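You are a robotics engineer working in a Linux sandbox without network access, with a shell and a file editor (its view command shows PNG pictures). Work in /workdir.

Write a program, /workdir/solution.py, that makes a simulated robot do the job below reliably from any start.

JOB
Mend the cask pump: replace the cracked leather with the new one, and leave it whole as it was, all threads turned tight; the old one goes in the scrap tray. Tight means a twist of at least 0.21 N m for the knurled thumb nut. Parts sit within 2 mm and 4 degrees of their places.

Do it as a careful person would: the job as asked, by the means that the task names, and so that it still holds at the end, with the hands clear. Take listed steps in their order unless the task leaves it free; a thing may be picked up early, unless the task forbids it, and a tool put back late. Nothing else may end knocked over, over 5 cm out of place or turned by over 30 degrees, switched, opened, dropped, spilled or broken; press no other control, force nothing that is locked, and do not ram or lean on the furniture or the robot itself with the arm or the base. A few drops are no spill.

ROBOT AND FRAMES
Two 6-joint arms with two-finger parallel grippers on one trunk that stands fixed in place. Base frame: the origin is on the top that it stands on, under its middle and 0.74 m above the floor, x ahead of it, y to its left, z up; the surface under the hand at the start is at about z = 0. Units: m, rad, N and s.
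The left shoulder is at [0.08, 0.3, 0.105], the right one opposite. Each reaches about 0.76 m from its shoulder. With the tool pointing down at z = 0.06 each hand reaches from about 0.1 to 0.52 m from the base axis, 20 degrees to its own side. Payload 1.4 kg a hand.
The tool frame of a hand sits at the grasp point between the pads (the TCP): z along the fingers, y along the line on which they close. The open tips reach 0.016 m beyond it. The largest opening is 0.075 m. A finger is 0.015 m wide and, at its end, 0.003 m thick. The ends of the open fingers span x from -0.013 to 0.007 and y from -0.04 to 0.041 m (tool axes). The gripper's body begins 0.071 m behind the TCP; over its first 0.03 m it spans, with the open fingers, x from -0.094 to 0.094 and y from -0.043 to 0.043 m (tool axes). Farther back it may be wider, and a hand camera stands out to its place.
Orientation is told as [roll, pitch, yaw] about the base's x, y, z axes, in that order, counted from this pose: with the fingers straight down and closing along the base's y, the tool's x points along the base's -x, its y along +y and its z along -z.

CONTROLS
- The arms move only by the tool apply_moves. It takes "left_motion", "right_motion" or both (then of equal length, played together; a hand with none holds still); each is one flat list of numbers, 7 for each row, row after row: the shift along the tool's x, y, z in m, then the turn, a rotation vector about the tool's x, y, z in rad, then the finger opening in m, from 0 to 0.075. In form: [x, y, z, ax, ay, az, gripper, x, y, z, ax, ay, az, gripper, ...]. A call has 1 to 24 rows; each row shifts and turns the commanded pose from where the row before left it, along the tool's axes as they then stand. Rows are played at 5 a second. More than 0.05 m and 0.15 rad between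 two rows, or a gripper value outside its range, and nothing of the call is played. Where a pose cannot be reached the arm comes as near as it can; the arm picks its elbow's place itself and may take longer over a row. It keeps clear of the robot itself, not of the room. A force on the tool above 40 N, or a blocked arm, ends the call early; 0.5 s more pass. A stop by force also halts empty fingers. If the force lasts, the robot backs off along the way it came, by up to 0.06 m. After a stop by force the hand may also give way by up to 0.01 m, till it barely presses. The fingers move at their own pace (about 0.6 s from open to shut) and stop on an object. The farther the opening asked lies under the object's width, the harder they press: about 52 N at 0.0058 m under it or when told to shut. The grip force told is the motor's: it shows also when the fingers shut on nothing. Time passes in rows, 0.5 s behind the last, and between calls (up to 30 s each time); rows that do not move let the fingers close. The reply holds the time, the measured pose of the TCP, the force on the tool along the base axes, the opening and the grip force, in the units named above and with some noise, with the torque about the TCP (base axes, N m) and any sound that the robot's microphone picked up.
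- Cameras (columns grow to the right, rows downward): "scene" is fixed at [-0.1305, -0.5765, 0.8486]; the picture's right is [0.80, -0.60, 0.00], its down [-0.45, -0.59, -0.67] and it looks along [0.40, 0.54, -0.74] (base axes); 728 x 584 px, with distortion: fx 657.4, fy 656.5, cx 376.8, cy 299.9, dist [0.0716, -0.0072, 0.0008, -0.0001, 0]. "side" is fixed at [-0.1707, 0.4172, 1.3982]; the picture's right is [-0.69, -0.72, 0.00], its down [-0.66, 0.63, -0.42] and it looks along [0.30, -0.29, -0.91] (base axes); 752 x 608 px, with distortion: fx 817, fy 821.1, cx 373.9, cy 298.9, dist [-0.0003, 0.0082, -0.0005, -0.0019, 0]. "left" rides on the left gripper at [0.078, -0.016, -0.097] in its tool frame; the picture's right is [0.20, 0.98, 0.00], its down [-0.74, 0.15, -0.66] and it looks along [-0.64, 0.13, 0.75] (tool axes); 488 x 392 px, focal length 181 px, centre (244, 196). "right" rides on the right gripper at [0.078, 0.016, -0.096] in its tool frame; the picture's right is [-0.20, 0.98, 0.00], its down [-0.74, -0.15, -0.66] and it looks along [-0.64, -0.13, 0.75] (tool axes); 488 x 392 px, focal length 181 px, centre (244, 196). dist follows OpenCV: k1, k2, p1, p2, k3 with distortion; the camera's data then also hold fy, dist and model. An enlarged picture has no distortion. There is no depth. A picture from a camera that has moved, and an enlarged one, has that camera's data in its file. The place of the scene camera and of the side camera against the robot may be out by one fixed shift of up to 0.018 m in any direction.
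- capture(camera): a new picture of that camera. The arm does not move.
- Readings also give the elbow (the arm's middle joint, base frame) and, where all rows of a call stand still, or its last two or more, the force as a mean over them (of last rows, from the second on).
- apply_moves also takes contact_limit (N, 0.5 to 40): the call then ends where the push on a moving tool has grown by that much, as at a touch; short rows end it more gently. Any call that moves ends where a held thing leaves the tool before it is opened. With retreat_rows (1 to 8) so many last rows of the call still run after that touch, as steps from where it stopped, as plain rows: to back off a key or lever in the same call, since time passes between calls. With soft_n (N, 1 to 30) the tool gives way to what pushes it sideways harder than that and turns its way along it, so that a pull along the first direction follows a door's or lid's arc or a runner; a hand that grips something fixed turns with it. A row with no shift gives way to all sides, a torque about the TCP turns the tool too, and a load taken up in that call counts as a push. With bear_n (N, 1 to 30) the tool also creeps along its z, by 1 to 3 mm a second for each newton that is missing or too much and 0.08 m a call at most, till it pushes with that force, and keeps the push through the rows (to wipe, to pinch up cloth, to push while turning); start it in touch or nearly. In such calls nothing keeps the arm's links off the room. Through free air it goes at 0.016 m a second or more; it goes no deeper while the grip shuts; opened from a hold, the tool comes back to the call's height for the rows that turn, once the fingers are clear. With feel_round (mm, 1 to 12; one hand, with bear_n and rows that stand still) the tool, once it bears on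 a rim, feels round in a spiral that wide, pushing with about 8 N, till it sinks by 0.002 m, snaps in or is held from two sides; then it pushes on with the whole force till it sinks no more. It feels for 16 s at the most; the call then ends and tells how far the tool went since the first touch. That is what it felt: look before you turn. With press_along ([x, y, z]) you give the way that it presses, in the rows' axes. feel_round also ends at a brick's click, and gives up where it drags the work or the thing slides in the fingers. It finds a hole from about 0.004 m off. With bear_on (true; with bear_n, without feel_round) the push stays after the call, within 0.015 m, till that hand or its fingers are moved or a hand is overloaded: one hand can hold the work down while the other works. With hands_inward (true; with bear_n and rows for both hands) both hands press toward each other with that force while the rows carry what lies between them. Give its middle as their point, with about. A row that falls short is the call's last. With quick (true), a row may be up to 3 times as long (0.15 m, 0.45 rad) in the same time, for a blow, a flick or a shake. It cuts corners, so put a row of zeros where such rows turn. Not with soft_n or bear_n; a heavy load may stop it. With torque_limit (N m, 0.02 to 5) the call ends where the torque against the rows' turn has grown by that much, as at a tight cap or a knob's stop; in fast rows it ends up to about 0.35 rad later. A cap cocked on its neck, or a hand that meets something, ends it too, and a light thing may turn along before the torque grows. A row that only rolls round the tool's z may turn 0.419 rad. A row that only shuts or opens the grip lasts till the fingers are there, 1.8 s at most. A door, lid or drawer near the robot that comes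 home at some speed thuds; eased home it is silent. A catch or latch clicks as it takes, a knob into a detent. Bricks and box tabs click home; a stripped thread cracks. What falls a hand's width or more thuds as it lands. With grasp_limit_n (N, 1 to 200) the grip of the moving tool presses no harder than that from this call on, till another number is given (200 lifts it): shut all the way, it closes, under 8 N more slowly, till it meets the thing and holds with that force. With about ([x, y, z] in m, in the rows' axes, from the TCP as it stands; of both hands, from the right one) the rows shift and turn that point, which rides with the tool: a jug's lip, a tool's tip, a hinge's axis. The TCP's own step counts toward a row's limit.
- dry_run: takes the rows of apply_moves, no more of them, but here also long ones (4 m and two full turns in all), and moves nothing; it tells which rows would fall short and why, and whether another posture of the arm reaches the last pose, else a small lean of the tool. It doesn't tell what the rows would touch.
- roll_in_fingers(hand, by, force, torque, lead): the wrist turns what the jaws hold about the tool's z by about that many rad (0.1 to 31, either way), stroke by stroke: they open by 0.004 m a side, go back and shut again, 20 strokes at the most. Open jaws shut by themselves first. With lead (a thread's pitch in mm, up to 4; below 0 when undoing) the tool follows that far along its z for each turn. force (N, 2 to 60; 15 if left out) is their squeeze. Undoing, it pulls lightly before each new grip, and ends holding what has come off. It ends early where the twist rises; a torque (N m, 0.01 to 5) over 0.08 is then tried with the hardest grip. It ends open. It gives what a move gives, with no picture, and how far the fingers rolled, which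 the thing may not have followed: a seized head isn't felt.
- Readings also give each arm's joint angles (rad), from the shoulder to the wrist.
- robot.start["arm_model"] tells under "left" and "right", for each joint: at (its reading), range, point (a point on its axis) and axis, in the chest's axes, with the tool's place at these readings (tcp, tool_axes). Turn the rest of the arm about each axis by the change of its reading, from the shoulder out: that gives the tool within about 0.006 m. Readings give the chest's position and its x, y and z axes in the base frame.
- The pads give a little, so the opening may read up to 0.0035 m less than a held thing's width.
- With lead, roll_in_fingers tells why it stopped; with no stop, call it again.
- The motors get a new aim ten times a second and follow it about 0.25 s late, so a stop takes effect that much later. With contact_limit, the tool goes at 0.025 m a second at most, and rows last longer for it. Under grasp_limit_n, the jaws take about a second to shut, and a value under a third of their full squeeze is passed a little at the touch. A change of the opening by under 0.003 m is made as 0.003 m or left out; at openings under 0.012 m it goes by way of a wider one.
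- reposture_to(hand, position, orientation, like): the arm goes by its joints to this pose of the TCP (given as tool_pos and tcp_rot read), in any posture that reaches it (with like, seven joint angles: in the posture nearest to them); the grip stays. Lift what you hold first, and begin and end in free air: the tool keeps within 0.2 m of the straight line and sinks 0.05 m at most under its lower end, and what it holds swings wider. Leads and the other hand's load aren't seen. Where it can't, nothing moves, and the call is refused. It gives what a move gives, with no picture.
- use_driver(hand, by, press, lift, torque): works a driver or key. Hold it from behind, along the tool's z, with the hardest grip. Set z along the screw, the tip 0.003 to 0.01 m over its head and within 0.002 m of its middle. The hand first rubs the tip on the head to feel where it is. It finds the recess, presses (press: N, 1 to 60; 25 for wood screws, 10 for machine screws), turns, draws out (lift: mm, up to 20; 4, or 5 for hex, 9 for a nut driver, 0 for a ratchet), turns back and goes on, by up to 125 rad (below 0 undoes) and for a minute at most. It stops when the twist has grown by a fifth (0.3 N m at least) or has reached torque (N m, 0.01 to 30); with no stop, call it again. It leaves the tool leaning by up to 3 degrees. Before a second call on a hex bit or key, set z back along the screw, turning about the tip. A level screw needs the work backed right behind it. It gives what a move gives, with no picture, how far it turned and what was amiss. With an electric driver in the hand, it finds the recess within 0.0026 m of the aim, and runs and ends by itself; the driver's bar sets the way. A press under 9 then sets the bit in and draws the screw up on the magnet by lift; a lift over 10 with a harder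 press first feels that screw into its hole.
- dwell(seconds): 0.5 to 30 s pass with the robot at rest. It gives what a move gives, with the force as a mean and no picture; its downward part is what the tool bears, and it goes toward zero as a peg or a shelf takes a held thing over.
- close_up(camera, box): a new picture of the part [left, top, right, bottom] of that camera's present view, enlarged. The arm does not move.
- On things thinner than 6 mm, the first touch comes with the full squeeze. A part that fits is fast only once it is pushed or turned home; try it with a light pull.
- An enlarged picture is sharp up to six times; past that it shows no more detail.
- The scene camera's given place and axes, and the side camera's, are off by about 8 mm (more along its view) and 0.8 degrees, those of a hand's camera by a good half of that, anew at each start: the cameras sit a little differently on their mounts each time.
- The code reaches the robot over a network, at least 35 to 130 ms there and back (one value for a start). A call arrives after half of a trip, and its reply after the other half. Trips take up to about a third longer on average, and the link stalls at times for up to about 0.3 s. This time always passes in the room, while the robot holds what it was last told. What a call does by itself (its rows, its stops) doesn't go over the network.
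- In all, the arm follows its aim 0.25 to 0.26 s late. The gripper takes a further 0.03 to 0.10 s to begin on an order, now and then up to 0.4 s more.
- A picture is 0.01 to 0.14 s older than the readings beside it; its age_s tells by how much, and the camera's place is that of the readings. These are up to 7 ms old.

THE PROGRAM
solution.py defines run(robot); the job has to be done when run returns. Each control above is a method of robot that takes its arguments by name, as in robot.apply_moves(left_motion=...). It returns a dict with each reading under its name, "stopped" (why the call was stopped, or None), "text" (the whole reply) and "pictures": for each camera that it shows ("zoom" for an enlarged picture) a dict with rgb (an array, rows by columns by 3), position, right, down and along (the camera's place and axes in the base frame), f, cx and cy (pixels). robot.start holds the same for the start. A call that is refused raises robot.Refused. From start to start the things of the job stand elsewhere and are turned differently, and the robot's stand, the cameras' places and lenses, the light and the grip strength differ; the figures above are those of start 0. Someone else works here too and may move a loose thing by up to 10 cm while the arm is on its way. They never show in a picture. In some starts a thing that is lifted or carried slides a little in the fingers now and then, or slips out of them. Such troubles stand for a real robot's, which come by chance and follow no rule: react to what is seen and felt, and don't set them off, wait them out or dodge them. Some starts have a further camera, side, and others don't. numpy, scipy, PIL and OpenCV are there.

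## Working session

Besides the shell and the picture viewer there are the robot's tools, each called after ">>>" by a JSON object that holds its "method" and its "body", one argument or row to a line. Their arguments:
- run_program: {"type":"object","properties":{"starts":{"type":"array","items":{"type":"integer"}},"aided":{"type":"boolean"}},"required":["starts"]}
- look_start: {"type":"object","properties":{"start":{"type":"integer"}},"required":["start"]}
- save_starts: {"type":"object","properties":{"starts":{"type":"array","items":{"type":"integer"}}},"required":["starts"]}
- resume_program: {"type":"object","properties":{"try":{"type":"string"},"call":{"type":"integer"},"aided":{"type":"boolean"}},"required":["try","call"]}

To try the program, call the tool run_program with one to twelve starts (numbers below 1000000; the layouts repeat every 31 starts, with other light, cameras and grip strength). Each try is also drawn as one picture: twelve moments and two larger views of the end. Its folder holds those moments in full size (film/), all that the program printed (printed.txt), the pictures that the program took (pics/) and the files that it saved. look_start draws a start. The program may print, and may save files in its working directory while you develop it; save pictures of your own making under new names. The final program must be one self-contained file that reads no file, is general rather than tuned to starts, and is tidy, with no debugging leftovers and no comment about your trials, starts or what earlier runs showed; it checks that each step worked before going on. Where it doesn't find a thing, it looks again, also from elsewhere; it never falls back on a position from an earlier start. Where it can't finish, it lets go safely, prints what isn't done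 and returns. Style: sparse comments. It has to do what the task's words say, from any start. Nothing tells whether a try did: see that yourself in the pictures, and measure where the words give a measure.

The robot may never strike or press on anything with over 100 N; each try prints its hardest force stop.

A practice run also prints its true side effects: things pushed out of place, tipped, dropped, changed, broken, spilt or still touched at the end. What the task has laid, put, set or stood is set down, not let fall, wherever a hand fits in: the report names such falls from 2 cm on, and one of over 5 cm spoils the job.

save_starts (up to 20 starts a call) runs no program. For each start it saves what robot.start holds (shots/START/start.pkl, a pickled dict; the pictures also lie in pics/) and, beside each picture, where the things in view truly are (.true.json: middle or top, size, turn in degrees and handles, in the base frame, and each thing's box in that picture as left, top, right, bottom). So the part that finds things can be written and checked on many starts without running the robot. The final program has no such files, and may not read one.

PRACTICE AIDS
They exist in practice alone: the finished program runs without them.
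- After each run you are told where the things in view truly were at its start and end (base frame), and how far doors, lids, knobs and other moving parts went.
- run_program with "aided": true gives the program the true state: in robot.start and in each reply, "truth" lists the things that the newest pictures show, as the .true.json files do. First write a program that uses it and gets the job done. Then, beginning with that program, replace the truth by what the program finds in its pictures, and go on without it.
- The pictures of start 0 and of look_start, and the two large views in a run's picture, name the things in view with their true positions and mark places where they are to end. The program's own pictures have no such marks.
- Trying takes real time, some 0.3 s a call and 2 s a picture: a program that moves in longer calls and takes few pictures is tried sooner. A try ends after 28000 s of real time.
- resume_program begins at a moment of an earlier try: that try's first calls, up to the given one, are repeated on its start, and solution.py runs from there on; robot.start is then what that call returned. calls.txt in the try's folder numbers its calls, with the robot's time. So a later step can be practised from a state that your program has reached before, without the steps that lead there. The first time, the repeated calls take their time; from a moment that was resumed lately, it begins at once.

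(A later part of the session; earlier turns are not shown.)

```bash
cd /workdir && ls && wc -l src/*.py dev/harness.py && cat src/a_geom.py src/i_job.py
```

```text
dev
pics
runs
shots
solution.py
src
start0
  109 src/a_geom.py
  244 src/b_vision.py
   86 src/c_shapes.py
   67 src/d_kin.py
  213 src/e_arm.py
  253 src/f_world.py
  232 src/g_find.py
  234 src/h_hand.py
  289 src/i_job.py
   69 dev/harness.py
 1796 total
"""Mends the cask pump: nuts off, barrel off, leathers swapped, barrel on, nuts tight."""
from itertools import product
from operator import itemgetter

import cv2
import numpy as np
from scipy.linalg import block_diag
from scipy.ndimage import maximum_filter
from scipy.spatial import ConvexHull
from scipy.spatial.distance import cdist
from scipy.spatial.transform import Rotation

MM = 0.001
DEG = np.pi / 180
UP = np.array([0.0, 0.0, 1.0])
DOWN = np.diag([-1.0, 1.0, -1.0])
SCORE = itemgetter(0)


class Trouble(Exception):
    """A step could not be done."""


class Lost(Trouble):
    """A thing isn't where it was thought to be."""

    def __init__(self, thing, what):
        super().__init__(f"the {thing.name} {what}")
        self.thing = thing


# ---------------------------------------------------------------- poses

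def rot(v):
    return cv2.Rodrigues(np.array(v, float))[0]


def rotvec(R):
    v = np.array([R[2, 1] - R[1, 2], R[0, 2] - R[2, 0], R[1, 0] - R[0, 1]]) / 2
    s, c = norm(v), (R[0, 0] + R[1, 1] + R[2, 2] - 1) / 2
    if c < -0.9:
        return Rotation.from_matrix(R[:3, :3]).as_rotvec()
    return v if s < 1e-9 else v * np.arctan2(s, c) / s


def norm(v):
    return float(np.sqrt(np.dot(v, v)))


def pose(R=None, p=(0, 0, 0)):
    T = np.eye(4)
    if R is not None:
        T[:3, :3] = R[:3, :3]
    T[:3, 3] = p
    return T


def shift(x=0.0, y=0.0, z=0.0):
    return pose(p=(x, y, z))


def spin(angle):
    return pose(rot(UP * angle))


def raised(T, height):
    return shift(z=height) @ T


def nudge(x):
    return pose(rot(x[3:6]), x[:3])


def inv(T):
    return pose(T[:3, :3].T, -T[:3, :3].T @ T[:3, 3])


def apply(T, points):
    return np.asarray(points) @ T[:3, :3].T + T[:3, 3]


def gap(A, B):
    """Shift and turn from pose A to pose B, along the outer axes."""
    return np.concatenate([B[:3, 3] - A[:3, 3], rotvec(B[:3, :3] @ A[:3, :3].T)])


def moved(T, x):
    return pose(rot(x[3:6]) @ T[:3, :3], T[:3, 3] + x[:3])


def heading(v):
    return float(np.arctan2(v[1], v[0]))


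def wrap(angle):
    return (angle + np.pi) % (2 * np.pi) - np.pi


def lean(T):
    return float(np.arccos(np.clip(T[2, 2], -1, 1)))


def box(middle, *half):
    return middle + np.array(list(product((1, -1), repeat=3))) * half


def spread(*sigmas):
    return np.diag(np.square(np.hstack(sigmas), dtype=float))



# ---------------------------------------------------------------- the nuts

PITCH, THREAD = 1.25 * MM, 7.5 * MM
LEAD = PITCH / (2 * np.pi)
TIGHT = 0.42


class Thread:
    """A nut and its stud. The nut is turned in strokes, with the hand leaning away from the barrel."""

    def __init__(self, job, nut, stud):
        self.job, self.nut, self.stud = job, nut, stud
        self.turned, self.heights, self.idle = 0.0, [0.0], []
        self.arm = self.tilt = self.low = self.high = None

    def plan(self):
        """Chooses the arm, its tilt and the azimuths between which it swings."""
        nut, step, options = self.nut, 5 * DEG, []
        azimuths = heading(-self.stud[:3, 3]) + np.arange(-20, 21) * step
        for arm, tilt in product(self.job.arms, np.array([45, 41, 37]) * DEG):
            eases = [self.job.ease_at(arm, nut, nut.grasp(azimuth, tilt), self.stud) for azimuth in azimuths]
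            options += [((last - first) * np.cbrt(min(eases[first:last + 1])), arm, tilt, azimuths[first], azimuths[last])
                        for last in range(len(azimuths)) for first in range(last - 3)]
        worth, self.arm, self.tilt, self.low, self.high = max(options, key=SCORE)
        if worth <= 0:
            raise Trouble("no hand can turn a nut")
        nut.errand = any_way_round(self.stud), [self.arm], [self.tilt]
        log("strokes", self.arm.name, round(self.tilt / DEG), round(self.low / DEG), round(self.high / DEG), round(worth, 1))

    def on_stud(self):
        return self.nut.over_pump() and norm(gap(self.stud, self.nut.pose())[:2]) < 0.004

    def height(self):
        """How far the nut is above its seat, by the newest pictures and the turns since."""
        return float(np.median(self.heights[-7:])) + LEAD * self.turned

    def axis(self):
        return raised(self.stud, min(self.height(), THREAD))

    def sight(self):
        nut = self.nut
        nut.T = raised(self.stud, nut.T[2, 3] - NUT_Z)
        if self.job.look(self.arm, {nut: spread(0.0003, 0.0003, 0.001, [0.01] * 3)}, nut.surround(0.035)):
            self.heights.append(nut.T[2, 3] - NUT_Z - LEAD * self.turned)
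            return True
        return False

    def grip(self, azimuth):
        """Takes the nut anew, from wherever the hand is."""
        job, arm, nut = self.job, self.arm, self.nut
        grasp = nut.grasp(azimuth, self.tilt)
        if nut.hand:
            job.let_go(arm, nut.opening())
            nut.T = self.axis()
            swing = np.linspace(azimuth + wrap(heading(arm.tool()[:3, 2]) - azimuth), azimuth, 13)
            arm.follow([arm.solve(raised(nut.T, 0.003) @ nut.grasp(a, self.tilt)) for a in swing])
        else:
            job.rest(arm.partner)
            arm.grip, nut.T = nut.opening(), self.axis()
            job.travel(arm, nut.T @ grasp @ nut.approach)
            job.look(arm)
            arm.move(nut.T @ grasp @ nut.approach, rest=0)
            arm.move(nut.T @ grasp @ shift(z=-0.005), 0.006)
        if not (self.sight() or self.sight()):
            raise Lost(nut, "isn't seen on its stud")
        nut.T = self.axis()
        job.grip(arm, nut, nut.T @ grasp)

    def turn(self, angle, rise=0.0, **options):
        """Turns the held nut; gives the clockwise twist that it then takes."""
        arm, nut, start = self.arm, self.nut, self.nut.pose()
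        start[:3, 3] = self.axis()[:3, 3]
        parts = np.linspace(0, 1, int(abs(angle) / (7 * DEG)) + 4)[1:]
        done = arm.follow([arm.solve(moved(start, np.r_[UP * rise * t, UP * angle * t]) @ inv(nut.T)) for t in parts], 0, **options)
        self.turned += gap(start, nut.pose())[5]
        twist = (arm.torque + np.cross(arm.tool()[:3, 3] - start[:3, 3], arm.force))[2] if done else np.inf
        log("turn", round(angle / DEG), round(self.turned / DEG), "twist", round(twist, 2), gap(self.stud, nut.pose())[:3] * 1000, arm.force, "h", round(self.height() * 1000, 2), round((self.heights[-1] + LEAD * self.turned) * 1000, 2))
        return twist

    def comes_off(self):
        arm, height = self.arm, self.axis()[2, 3]
        arm.move(raised(arm.tool(), height + 0.008 - self.nut.pose()[2, 3]), 0.003)
        rise = self.nut.pose()[2, 3] - height
        log("pull", round(rise * 1000, 1), arm.force)
        if rise < 0.0045:
            arm.move(raised(arm.tool(), -rise), rest=0)
        return rise >= 0.0045

    def strokes(self):
        return range(int(2 * THREAD / LEAD / (self.high - self.low)))

    def unscrew(self):
        self.heights = [self.nut.pose()[2, 3] - NUT_Z - LEAD * self.turned]
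        for _ in self.strokes():
            self.grip(self.low)
            self.turn(self.high - self.low, 0.002)
            if self.height() > THREAD - 0.6 * MM and self.comes_off():
                self.job.lift(self.nut)
                return
        raise Trouble("a nut doesn't come off")

    def set_on(self):
        job, arm, nut = self.job, self.arm, self.nut
        job.fetch(nut)
        top = raised(self.stud, STUD_TOP - NUT_Z) @ spin(self.high - heading(inv(nut.T)[:3, 2]))
        job.hover(nut, top)
        for _ in range(6):
            arm.move(raised(top, 0.004) @ inv(nut.T), 0.003)
            job.look(arm, {nut: nut.play(0.001)}, nut.surround(0.025) - UP * 0.015)
            arm.settle(raised(top, 0.002) @ inv(nut.T), 0.0005, point=nut.T)
            if job.lower(nut, raised(top, NUT_Z + THREAD - STUD_TOP), 0.0025):
                self.turned, self.heights = 0.0, [THREAD]
                return
        raise Trouble("a nut doesn't go over its stud")

    def run_down(self):
        """Sets the nut on and turns it until it nearly touches the flange."""
        self.plan()
        if self.on_stud():
            self.heights = [self.nut.T[2, 3] - NUT_Z - LEAD * self.turned]
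            self.grip(self.high)
        else:
            self.set_on()
        binds = 0
        for _ in self.strokes():
            twist = self.turn(self.low - self.high, -0.001, push=2.0 * (self.height() > THREAD - 1.5 * PITCH), torque_limit=0.5)
            self.idle.append(twist)
            binds = binds + 1 if twist > TIGHT else 0
            if self.height() < (1.5 if binds else 0.6) * MM:
                self.leave()
                return
            if binds > 1:
                self.unscrew()
                raise Trouble("a nut binds on its thread")
            self.grip(self.high)
        raise Trouble("a nut doesn't run down its stud")

    def tighten(self):
        """Gives the nut a quarter turn or so in small steps; tells whether it got tight."""
        goal, enough = self.turned - 70 * DEG, TIGHT + np.clip(np.median(self.idle), 0, 0.15)
        for _ in range(4):
            self.grip(self.high)
            for _ in range(30):
                if self.turn(-7 * DEG) > enough:
                    self.leave()
                    return True
                if wrap(heading(self.arm.tool()[:3, 2]) - self.low) < 4 * DEG:
                    break
            if self.turned < goal:
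                break
        self.leave()
        return False

    def leave(self):
        self.job.let_go(self.arm, self.nut.opening())
        self.nut.T = self.axis()
        self.job.withdraw(self.arm, self.nut)


# ---------------------------------------------------------------- the job

class Job(Handler):
    def __init__(self, robot):
        super().__init__(robot)
        self.robot = robot
        self.threads = [Thread(self, nut, stud) for nut, stud in zip(self.nuts, STUDS)]
        self.barrel.errand = self.barrel.homes[:1], self.arms, self.barrel.tilts
        self.new.errand = any_way_round(self.new.homes[0]), self.arms, self.new.tilts

    def set_aside(self, thing):
        if thing.over_pump() or not thing.upright():
            self.shunt(thing)

    def take_off_nuts(self):
        for thread in self.threads:
            if thread.on_stud():
                thread.plan()
                thread.unscrew()
                self.park(thread.nut)
            self.set_aside(thread.nut)

    def take_off_barrel(self):
        self.set_aside(self.barrel)
        self.old.T = self.old.homes[0]

    def in_tray(self):
        return (np.abs(apply(inv(self.tray.T) @ self.old.T, self.old.points)) < (0.056, 0.071, 0.034)).all()

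    def scrap_old(self):
        old, tray = self.old, self.tray
        if not self.in_tray():
            old.errand = any_way_round(raised(tray.T, TRAY_FLOOR)), self.arms, old.tilts
            self.fetch(old)
            place = self.best_place(old.hand, old, inv(old.T), any_way_round(raised(tray.T, 0.04)))[1]
            self.hover(old, place)
            if not self.look(old.hand, {tray: tray.resting(0.008, 0.05)}):
                self.find(tray)
            self.put(old, any_way_round(raised(tray.T, TRAY_FLOOR)))
        if not self.in_tray():
            raise Trouble("the cracked leather isn't in the tray")

    def seat_new(self):
        new, seat = self.new, self.new.homes[0]
        if not new.sits(seat):
            self.fetch(new)
            self.put(new, any_way_round(seat))
        if not new.sits(seat):
            raise Trouble("the new leather doesn't lie flat in its seat")

    def refit_barrel(self):
        barrel, place = self.barrel, self.barrel.homes[0]
        if barrel.sits(place):
            return
        self.set_aside(barrel)
        self.find(self.new)
        self.seat_new()
        self.fetch(barrel)
        arm = barrel.hand
        self.hover(barrel, place)
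        watcher = self.face(UP * STUD_TOP, 0.26, [arm.partner])
        above = raised(place, STUD_TOP - FLANGE_Z + 0.004)
        for _ in range(5):
            for _ in range(5):
                if watcher:
                    self.look(watcher, {barrel: spread([0.0015] * 3, [0.025] * 3)}, box(UP * 0.09, 0.05, 0.08, 0.08))
                miss = gap(above, barrel.pose())
                log("above", miss * 1000, arm.force)
                if norm(miss * [1, 1, 0.3, 0.03, 0.03, STUD_Y]) < 0.0009:
                    break
                if norm(miss[:3]) > 0.003:
                    arm.move(above @ inv(barrel.T), 0.003)
                arm.settle(above @ inv(barrel.T), 0.0006, point=barrel.T)
            if self.lower(barrel, raised(above, -0.009), 0.003) and self.lower(barrel, place, 0.003):
                self.leave(barrel, place)
                break
            arm.move(above @ inv(barrel.T), 0.003)
        if not barrel.sits(place):
            raise Trouble("the barrel doesn't go down over the studs")

    def put_on_nuts(self):
        for thread in self.threads:
            if not (thread.on_stud() and thread.idle and thread.height() < 1.5 * MM):
                thread.run_down()

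    def tighten_nuts(self):
        """In turn, because one nut alone would tip the barrel."""
        running = 0
        for thread in self.threads * 10:
            running = running + 1 if thread.tighten() else 0
            if running == 4:
                return
        raise Trouble("the nuts don't get tight")

    def stand_back(self):
        for arm in self.arms:
            self.rest(arm)

    def free_hands(self, lost=None):
        for arm in self.arms:
            thing = arm.held
            if thing and thing is not lost and not any(t.nut is thing and t.on_stud() and thing.pose()[2, 3] < STUD_TOP - 0.003
                                                       for t in self.threads):
                self.park(thing)
            elif thing or (lost and norm(gap(arm.tool(), lost.pose())[:3]) < lost.size):
                self.let_go(arm, (thing or lost).opening())
                self.withdraw(arm, thing or lost)

    def persist(self, step):
        """Does a step; after a mishap it frees the hands, finds what was lost and tries again."""
        mishap = None
        for _ in range(8):
            try:
                if mishap:
                    lost = mishap.thing if isinstance(mishap, Lost) else None
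                    self.free_hands(lost)
                    if lost:
                        self.find(lost)
                return step()
            except Trouble as trouble:
                print(f"Held up: {trouble}.")
                log_trouble(trouble)
                mishap = trouble
        raise mishap

    def steps(self):
        return [self.survey, self.take_off_nuts, self.take_off_barrel, self.scrap_old, self.seat_new, self.refit_barrel,
                self.put_on_nuts, self.tighten_nuts, self.stand_back]
```

```bash
cd /workdir && cat src/h_hand.py dev/harness.py dev/build.py
```

```text
# ---------------------------------------------------------------- taking and placing

ANY_TILT = np.array([15, 0, 30, 42, -15, 55, 68]) * DEG


def any_way_round(T):
    return [T @ spin(angle) for angle in AROUND]


class Handler(Finder):
    def grip(self, arm, thing, T):
        arm.move(T)
        arm.settle(T, tries=4)
        arm.set_grip(thing.width - 0.012, grasp_limit_n=thing.squeeze)
        if not 0.8 * thing.width - 0.002 < arm.width < thing.width + 0.002:
            log("width", arm.width)
            raise Lost(thing, "isn't between the fingers")
        thing.give(arm)

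    def let_go(self, arm, opening):
        arm.bear(0.0)
        if arm.held:
            arm.held.give(None)
        arm.set_grip(opening, grasp_limit_n=200)
        if arm.rows_played > 150:
            arm.take_command()

    def withdraw(self, arm, thing):
        arm.move(raised(arm.tool(), 0.003), rest=0)
        arm.move(arm.tool() @ thing.approach, 0.008)

    def pick(self, arm, thing, grasp, sigma=0.008):
        if thing.hand is None:
            self.rest(arm.partner)
        arm.grip = thing.opening()
        loose = 0.003 if thing.hand else 0.001 if thing.over_pump() else 0.0004
        for _ in range(3):
            self.travel(arm, thing.pose() @ grasp @ thing.approach)
            if not self.look(arm, {thing: thing.resting(sigma, 0.05, loose)}, thing.surround(0.07)):
                raise Lost(thing, "isn't seen")
            if norm(gap(arm.tool(), thing.pose() @ grasp @ thing.approach)[:3]) < 0.006:
                break
            if self.ease(arm, [thing.pose() @ grasp], ignore=thing) < 0 and thing.hand is None:
                raise Lost(thing, "has moved")
        arm.move(thing.pose() @ grasp @ thing.approach, rest=0)
        arm.move(thing.pose() @ grasp @ shift(z=-0.005), 0.006)
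        if not self.look(arm, {thing: thing.resting(sigma / 5, 0.02, loose / 2)}, thing.surround(0.03)):
            raise Lost(thing, "isn't between the fingers")
        self.grip(arm, thing, thing.pose() @ grasp)

    def lift(self, thing):
        arm = thing.hand
        goal = raised(arm.tool(), thing.clearance)
        arm.bear(thing.weight)
        arm.move(goal, 0.003)
        self.check_hold(thing)
        if gap(arm.tool(), goal)[2] > 0.4 * thing.clearance and arm.settle(goal, 0.003) > 0.4 * thing.clearance:
            arm.move(raised(goal, -thing.clearance), 0.003)
            raise Lost(thing, "sticks")

    def check_hold(self, thing):
        if thing.hand.width < 0.8 * thing.width - 0.005:
            thing.hand.lose()

    def ease_at(self, arm, thing, grasp, place):
        T = place @ grasp
        return self.ease(arm, [T, raised(T, thing.clearance), T @ thing.approach], thing.opening(), thing)

    def best_place(self, arm, thing, grasp, places):
        best = (-1.0, None)
        for place in places:
            best = max(best, (self.ease_at(arm, thing, grasp, place), place), key=SCORE)
            if best[0] > 0.95:
                break
        return best

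    def takes(self, thing, T, arms, tilts):
        """The arms and grasps with which a thing can be taken from T, the easiest first."""
        azimuths = AROUND + (heading(T[:3, 2]) if abs(T[2, 2]) < 0.99 else 0)
        grasps = [thing.grasp(azimuth, tilt, T) for tilt in tilts for azimuth in azimuths]
        options = [(self.ease_at(arm, thing, grasp, T), arm, grasp) for grasp in grasps if grasp is not None for arm in arms]
        return sorted((option for option in options if option[0] > 0), key=SCORE, reverse=True)

    def carry(self, thing, T, places, arms, tilts):
        """The easiest way to bring an upright thing from T to one of the places: its ease, arm and grasp."""
        best = (0.0, None, None)
        for ease, arm, grasp in self.takes(thing, T, arms, tilts)[:16]:
            if ease > 1.05 * best[0]:
                best = max(best, (ease * self.best_place(arm, thing, grasp, places)[0], arm, grasp), key=SCORE)
        return best

    def take(self, thing, places, arms, tilts):
        ease, arm, grasp = self.carry(thing, thing.T, places, arms, tilts) if thing.upright() else (0, None, None)
        if arm:
            log("take", thing.name, arm.name, round(ease, 2), round(heading(grasp[:3, 2]) / DEG), round(180 - lean(grasp) / DEG))
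            self.pick(arm, thing, grasp)
            self.lift(thing)
        return ease > 0

    def shunt(self, thing):
        """Takes a thing however it lies and stands it on a better place."""
        places = self.free_places(thing)
        if not any(self.take(thing, places, self.arms, tilts) for tilts in (thing.tilts, ANY_TILT)):
            self.hand_over(thing)
        self.park(thing)

    def fetch(self, thing):
        """Takes a thing up for its errand."""
        for _ in range(3):
            if self.take(thing, *thing.errand):
                return
            self.shunt(thing)
        raise Trouble(f"no hand can bring the {thing.name} to its place")

    def meeting(self, thing, giver, grasp):
        """A pose in the air for a thing held with this grasp, and an upright grasp by which the other hand gets it."""
        taker, held = giver.partner, giver.hand_balls(grasp, thing.width)
        takes = [thing.grasp(azimuth, tilt) for tilt in thing.tilts for azimuth in AROUND + heading(grasp[:3, 1])]
        takes = [G for G in takes if between(held, taker.hand_balls(G, thing.width)) > 0.001
                 and between(held[:len(PALM_BALLS) + 8], taker.hand_balls(G, thing.opening())) > 0.015]
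        rng, best = np.random.default_rng(0), (0.0, None, None)
        for _ in range(6000 * bool(takes)):
            G, point = takes[rng.integers(len(takes))], apply(giver.origin, rng.uniform((0.22, -0.2, 0.14), (0.5, 0.2, 0.4)))
            P = aimed(point, -giver.side * rng.uniform(0, 1.8), rng.uniform(0.3, 2.2)) @ spin(rng.uniform(-2.5, 2.5)) @ inv(grasp)
            worth = 0.65 - point[2]
            if worth > best[0] and joint_room(taker.solve(P @ G)) > 0.25:
                worth *= min(self.ease(arm, [T, T @ thing.approach @ thing.approach], None, thing, 0.3 * thing.size + 0.02)
                             for arm, T in ((giver, P @ grasp), (taker, P @ G)))
                best = max(best, (worth, P, G), key=SCORE)
        return best[1:]

    def hand_over(self, thing):
        """Takes a thing up however it lies and passes it to the other hand, which holds it as an upright one."""
        options = self.takes(thing, thing.T, self.arms, ANY_TILT)
        first_width = thing.width
        for _, giver, grasp in options[:8]:
            thing.width = first_width
            place, upright = self.meeting(thing, giver, grasp)
            if place is not None:
                log("hand over", thing.name, giver.name, round(180 - lean(grasp) / DEG), place[:3, 3] * 1000)
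                thing.width, opening = first_width, first_width + 0.012
                self.pick(giver, thing, grasp)
                self.lift(thing)
                self.look(giver, {thing: thing.play(0.003)}, thing.surround(0.03))
                self.travel(giver, place @ inv(thing.T))
                self.check_hold(thing)
                thing.width = thing.holds[0][0]
                self.pick(giver.partner, thing, upright, 0.004)
                giver.partner.bear(thing.weight / 2)
                giver.bear(0.0)
                giver.partner.bear(thing.weight)
                self.let_go(giver, opening)
                giver.move(giver.tool() @ thing.approach @ thing.approach, 0.008)
                self.rest(giver)
                return
        raise Trouble(f"no hand can take the {thing.name}")

    def hover(self, thing, place):
        """Brings a held thing over its place and finds how it sits in the fingers."""
        arm = thing.hand
        for _ in range(3):
            self.travel(arm, raised(place, thing.clearance) @ inv(thing.T))
            self.check_hold(thing)
            if not any(self.look(arm, {thing: thing.play(sigma)}, thing.surround(0.05)) for sigma in (0.002, 0.006)):
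                self.check_hold(thing)
            if norm(gap(raised(place, thing.clearance), thing.pose())[:3]) < 0.005:
                break

    def lower(self, thing, place, slack=0.0012):
        """Lowers a held thing into its place, feeling round where a rim holds it up; tells whether it got there."""
        arm, T = thing.hand, raised(place, -0.002) @ inv(thing.T)
        arm.move(T, 0.002)
        for radius in (0.0012, 0.0024):
            log("lowered", thing.name, gap(place, thing.pose()) * 1000, arm.force)
            if thing.pose()[2, 3] > place[2, 3] + slack:
                arm.follow([arm.solve(shift(radius * np.cos(a), radius * np.sin(a), -0.002) @ T) for a in AROUND[::2]] + [arm.solve(T)])
        return thing.pose()[2, 3] < place[2, 3] + slack

    def leave(self, thing, place):
        """Lets go of a thing that has been set down, and sees how it stands."""
        arm = thing.hand
        self.let_go(arm, thing.opening())
        thing.T = shift(*gap(place, thing.T)[:2]) @ place
        self.withdraw(arm, thing)
        if not self.look(arm, {thing: thing.resting(0.002, 0.02, 0.002 if thing.over_pump() else 0.0004)}, thing.surround(0.03)):
            raise Lost(thing, "doesn't stand where it was put")

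    def put(self, thing, places):
        arm = thing.hand
        place = self.best_place(arm, thing, inv(thing.T), places)[1]
        if place is None:
            raise Trouble(f"the {thing.name} can't be brought to its place")
        self.hover(thing, place)
        arm.move(raised(place, 0.008) @ inv(thing.T), 0.005)
        self.look(arm, {thing: thing.play(0.001)}, thing.surround(0.03))
        on_pump = place[2, 3] >= SEAT_Z
        if on_pump:
            arm.settle(raised(place, 0.006) @ inv(thing.T), 0.0006)
        self.lower(thing, place, 0.0012 if on_pump else 0.01)
        self.leave(thing, place)

    def free_places(self, thing):
        """Places on the table near a thing that keep the arms' ways open, the nearest first."""
        stand, here = self.mast.T, thing.pose()[:3, 3]
        feet = apply(stand, [arm.chain.foot for arm in self.arms])

        def foot_near(point):
            return feet[cdist([point], feet).argmin()]

        ways = [np.linspace(foot, np.zeros(3), 20) for foot in feet]
        ways += [np.linspace(foot_near(t.T[:3, 3]), t.T[:3, 3], 20) for t in (self.tray, self.new) if t.hand is None]
        ways, places = np.vstack(ways), []
        points = apply(stand, list(product(np.arange(0.16, 0.53, 0.025), np.arange(-0.4, 0.41, 0.025), [0]))) * [1, 1, 0]
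        for point in sorted(points, key=lambda point: norm(point - here)):
            ball = np.r_[point + UP * 0.01, thing.size / 3 + 0.05][None]
            if (norm(point - foot_near(point)) > 0.22 and (thing is not self.barrel or cdist([point], ways).min() > 0.13)
                    and all(distance(ball, t.solids, t.pose(), 0.1) > 0.03 * (t is self.leaflet) for t in self.known(thing))):
                way = heading(point - foot_near(point)) - (heading(inv(thing.T)[:3, 2]) if thing.hand else 0)
                places += [shift(*point) @ spin(way + turn * DEG) for turn in (0, -30, 30)]
        return places

    def park(self, thing):
        """Sets a held thing down where it is easy to take for its errand."""
        best = (0.0, None)
        for place in self.free_places(thing):
            ease = self.ease_at(thing.hand, thing, inv(thing.T), place)
            if ease > best[0] + 0.1:
                handy = self.takes(thing, place, *thing.errand[1:])
                best = max(best, (ease * (0.1 + 0.3 * sum(map(SCORE, handy[:3]))), place), key=SCORE)
            if best[0] > 0.9:
                break
        self.put(thing, best[1:] if best[0] else [])
import pickle,base64,time,zlib,traceback
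np.set_printoptions(precision=1,suppress=True,linewidth=190)
class Spy:
    def __init__(s,r): s.r=r;s.n=0;s.truth={};s.start=r.start;s.Refused=r.Refused;s.t=0
    def __getattr__(s,k):
        def f(**kw):
            s.n+=1;o=getattr(s.r,k)(**kw);s.t=o.get('t',s.t)
            if k in('capture','close_up'): s.truth=o.get('truth',[])
            else:
                x=[l for l in o['text'].split('\n') if not l.startswith(('left','right','chest','t:','stop'))]
                if x and k=='apply_moves': log('TEXT',x)
            return o
        return f
LOGF=[]
def log(*a):
    if not LOGF: LOGF.append(open('log.txt','w'))
    print(f'[{SPY.n} {SPY.t:.0f}s]',*a,file=LOGF[0],flush=True)
def vs_truth(t,P):
    if not SPY.truth or JOB.C is None or P is None or JOB.base.T is None: return ''
    V=np.vstack([x.points for x in t.solids]);c=apply(P,(V.min(0)+V.max(0))/2)
    tr=[x for x in SPY.truth if t.name in x['name'] and 'centre' in x]
    if not tr: return ''
    x=min(tr,key=lambda x:norm(x['centre']-JOB.C-c));return f" err{(c+JOB.C-x['centre'])*1000} true tilt {x['tilt']}"
def overlay(name,line,hits,flip=True):
    im=cv2.resize(line.picture.rgb[...,::-1],None,fx=1.5,fy=1.5)
    for uv,h in zip(line.uv,hits): cv2.circle(im,tuple(((uv+.5)*1.5).astype(int).tolist()),1,(0,255,0) if h else (0,0,255),-1)
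    cv2.imwrite(f'{name}{SPY.n:04d}.jpg',im[::-1,::-1] if im.shape[1]<800 else im,[cv2.IMWRITE_JPEG_QUALITY,80])
def log_look(arm,fit,doubts,seen):
    s=''
    for k,t in enumerate(doubts):
        P=inv(fit.scene[0][1])@fit.scene[k+1][1]
        s+=f' | {t.name} q{fit.quality(k+1):.2f}/{(fit.line.thing==k+1).sum()} d{fit.x[18+6*k:24+6*k]*1000} at{P[:3,3]*1000} lean {lean(P)/DEG:.1f}'+vs_truth(t,P)
    log('look',arm.name[0],'OK' if seen else 'FAIL',f'q{fit.quality():.2f}/{(fit.line.thing==0).sum()}',gap(arm.tool(),arm.tool(arm.error+fit.x[:18]))[:3]*1000,s)
    if not seen or 'sight' not in [f.name for f in traceback.extract_stack()] or SPY.n%10==0: overlay('fit',fit.line,fit.hits)
def log_match(picture,camera,thing,best):
    q,T=best
    if T is None: return log('match',thing.name,'none')
    log('match',thing.name,'from',camera[:3,3]*1000,f'q{q:.2f} at',T[:3,3]*1000,f'lean {lean(T)/DEG:.0f} yaw {heading(T[:3,0])/DEG:.0f}',vs_truth(thing,T))
    l=Outline(picture,[(thing.solids,inv(camera)@T),*JOB.scene(camera,thing)],1);o,g=l.measure(2);overlay('match',l,(abs(o)<1.3)&(g>.2))
def log_trouble(e): log('TROUBLE',e,[f'{f.name}:{f.lineno}' for f in traceback.extract_tb(e.__traceback__)])
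def state(job):
    T=[(t.T,t.hand and t.hand.name,t.width) for t in job.things]
    A=[{k:v for k,v in vars(a).items() if k not in('robot','chain','wide','reply','partner','held','before')}|dict(before=a.before and dict(rgb=cv2.imencode('.png',a.before.rgb)[1],f=a.before.f,cx=a.before.centre[0]+.5,cy=a.before.centre[1]+.5,right=a.before.told[:3,0],down=a.before.told[:3,1],along=a.before.told[:3,2],position=a.before.told[:3,3])) for a in job.arms+job.cameras]
    H=[{**{k:v for k,v in vars(t).items() if k not in('job','nut','arm')},'arm':t.arm and t.arm.name} for t in job.threads]
    S={k:v for k,v in SPY.start.items() if k!='pictures'};S['pictures']={k:{**v,'rgb':np.zeros_like(v['rgb'])} for k,v in SPY.start['pictures'].items()}
    return dict(T=T,A=A,H=H,S=S,n=SPY.n,C=job.C)
def run(robot):
    global SPY,JOB
    SPY=Spy(robot);first=0
    if RESUME:
        first,st=RESUME[0],pickle.loads(zlib.decompress(base64.b64decode(RESUME[1])));SPY.start=st['S'];SPY.n=st['n']
        JOB=job=Job(SPY);job.C=st['C'];arms={a.name:a for a in job.arms}
        for a,d in zip(job.arms+job.cameras,st['A']): vars(a).update(d)
        for a in job.cameras: a.before=Picture({**a.before,'rgb':cv2.imdecode(a.before['rgb'],1)})
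        for t,d in zip(job.threads,st['H']): vars(t).update(d);t.arm=arms.get(t.arm)
        for t,(T,h,w) in zip(job.things,st['T']): t.T,t.hand,t.width=T,arms.get(h),w
    else:
        JOB=job=Job(SPY);job.C=None
        for t in SPY.start.get('truth',[]):
            if t['name']=='pump barrel': job.C=(np.array(t['centre'])+[.018,0,0])*[1,1,0]
    try:
        for k,step in enumerate(job.steps()):
            if k<first: continue
            if k>LAST: break
            log('STEP',k,step.__name__,f'cpu {time.process_time():.0f}');job.persist(step) if k else step()
            open(f'state{k+1}.pkl','wb').write(zlib.compress(pickle.dumps(state(job))))
        log('ALL DONE');print('ALL DONE')
    except Trouble as e:
        log_trouble(e);print('GAVE UP',e)
# usage: build.py [aided] [last=N] [resume=run:step]
import sys,glob,base64,pickle,zlib
o=dict(a.split('=') if '=' in a else (a,1) for a in sys.argv[1:])
s=''.join(open(f).read() for f in sorted(glob.glob('src/[a-z]_*.py')))+open('dev/harness.py').read()
R=None
if 'resume' in o:
    r,k=o['resume'].split(':');b=open(f'runs/{r}/state{k}.pkl','rb').read();R=(int(k),base64.b64encode(b));print('resume at call',pickle.loads(zlib.decompress(b))['n'])
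s+=f"\nRESUME={R!r}\nAIDED={'aided' in o}\nLAST={o.get('last',99)}\n"
if 'extra' in o: s+=open(o['extra']).read()
open('solution.py','w').write(s)
```

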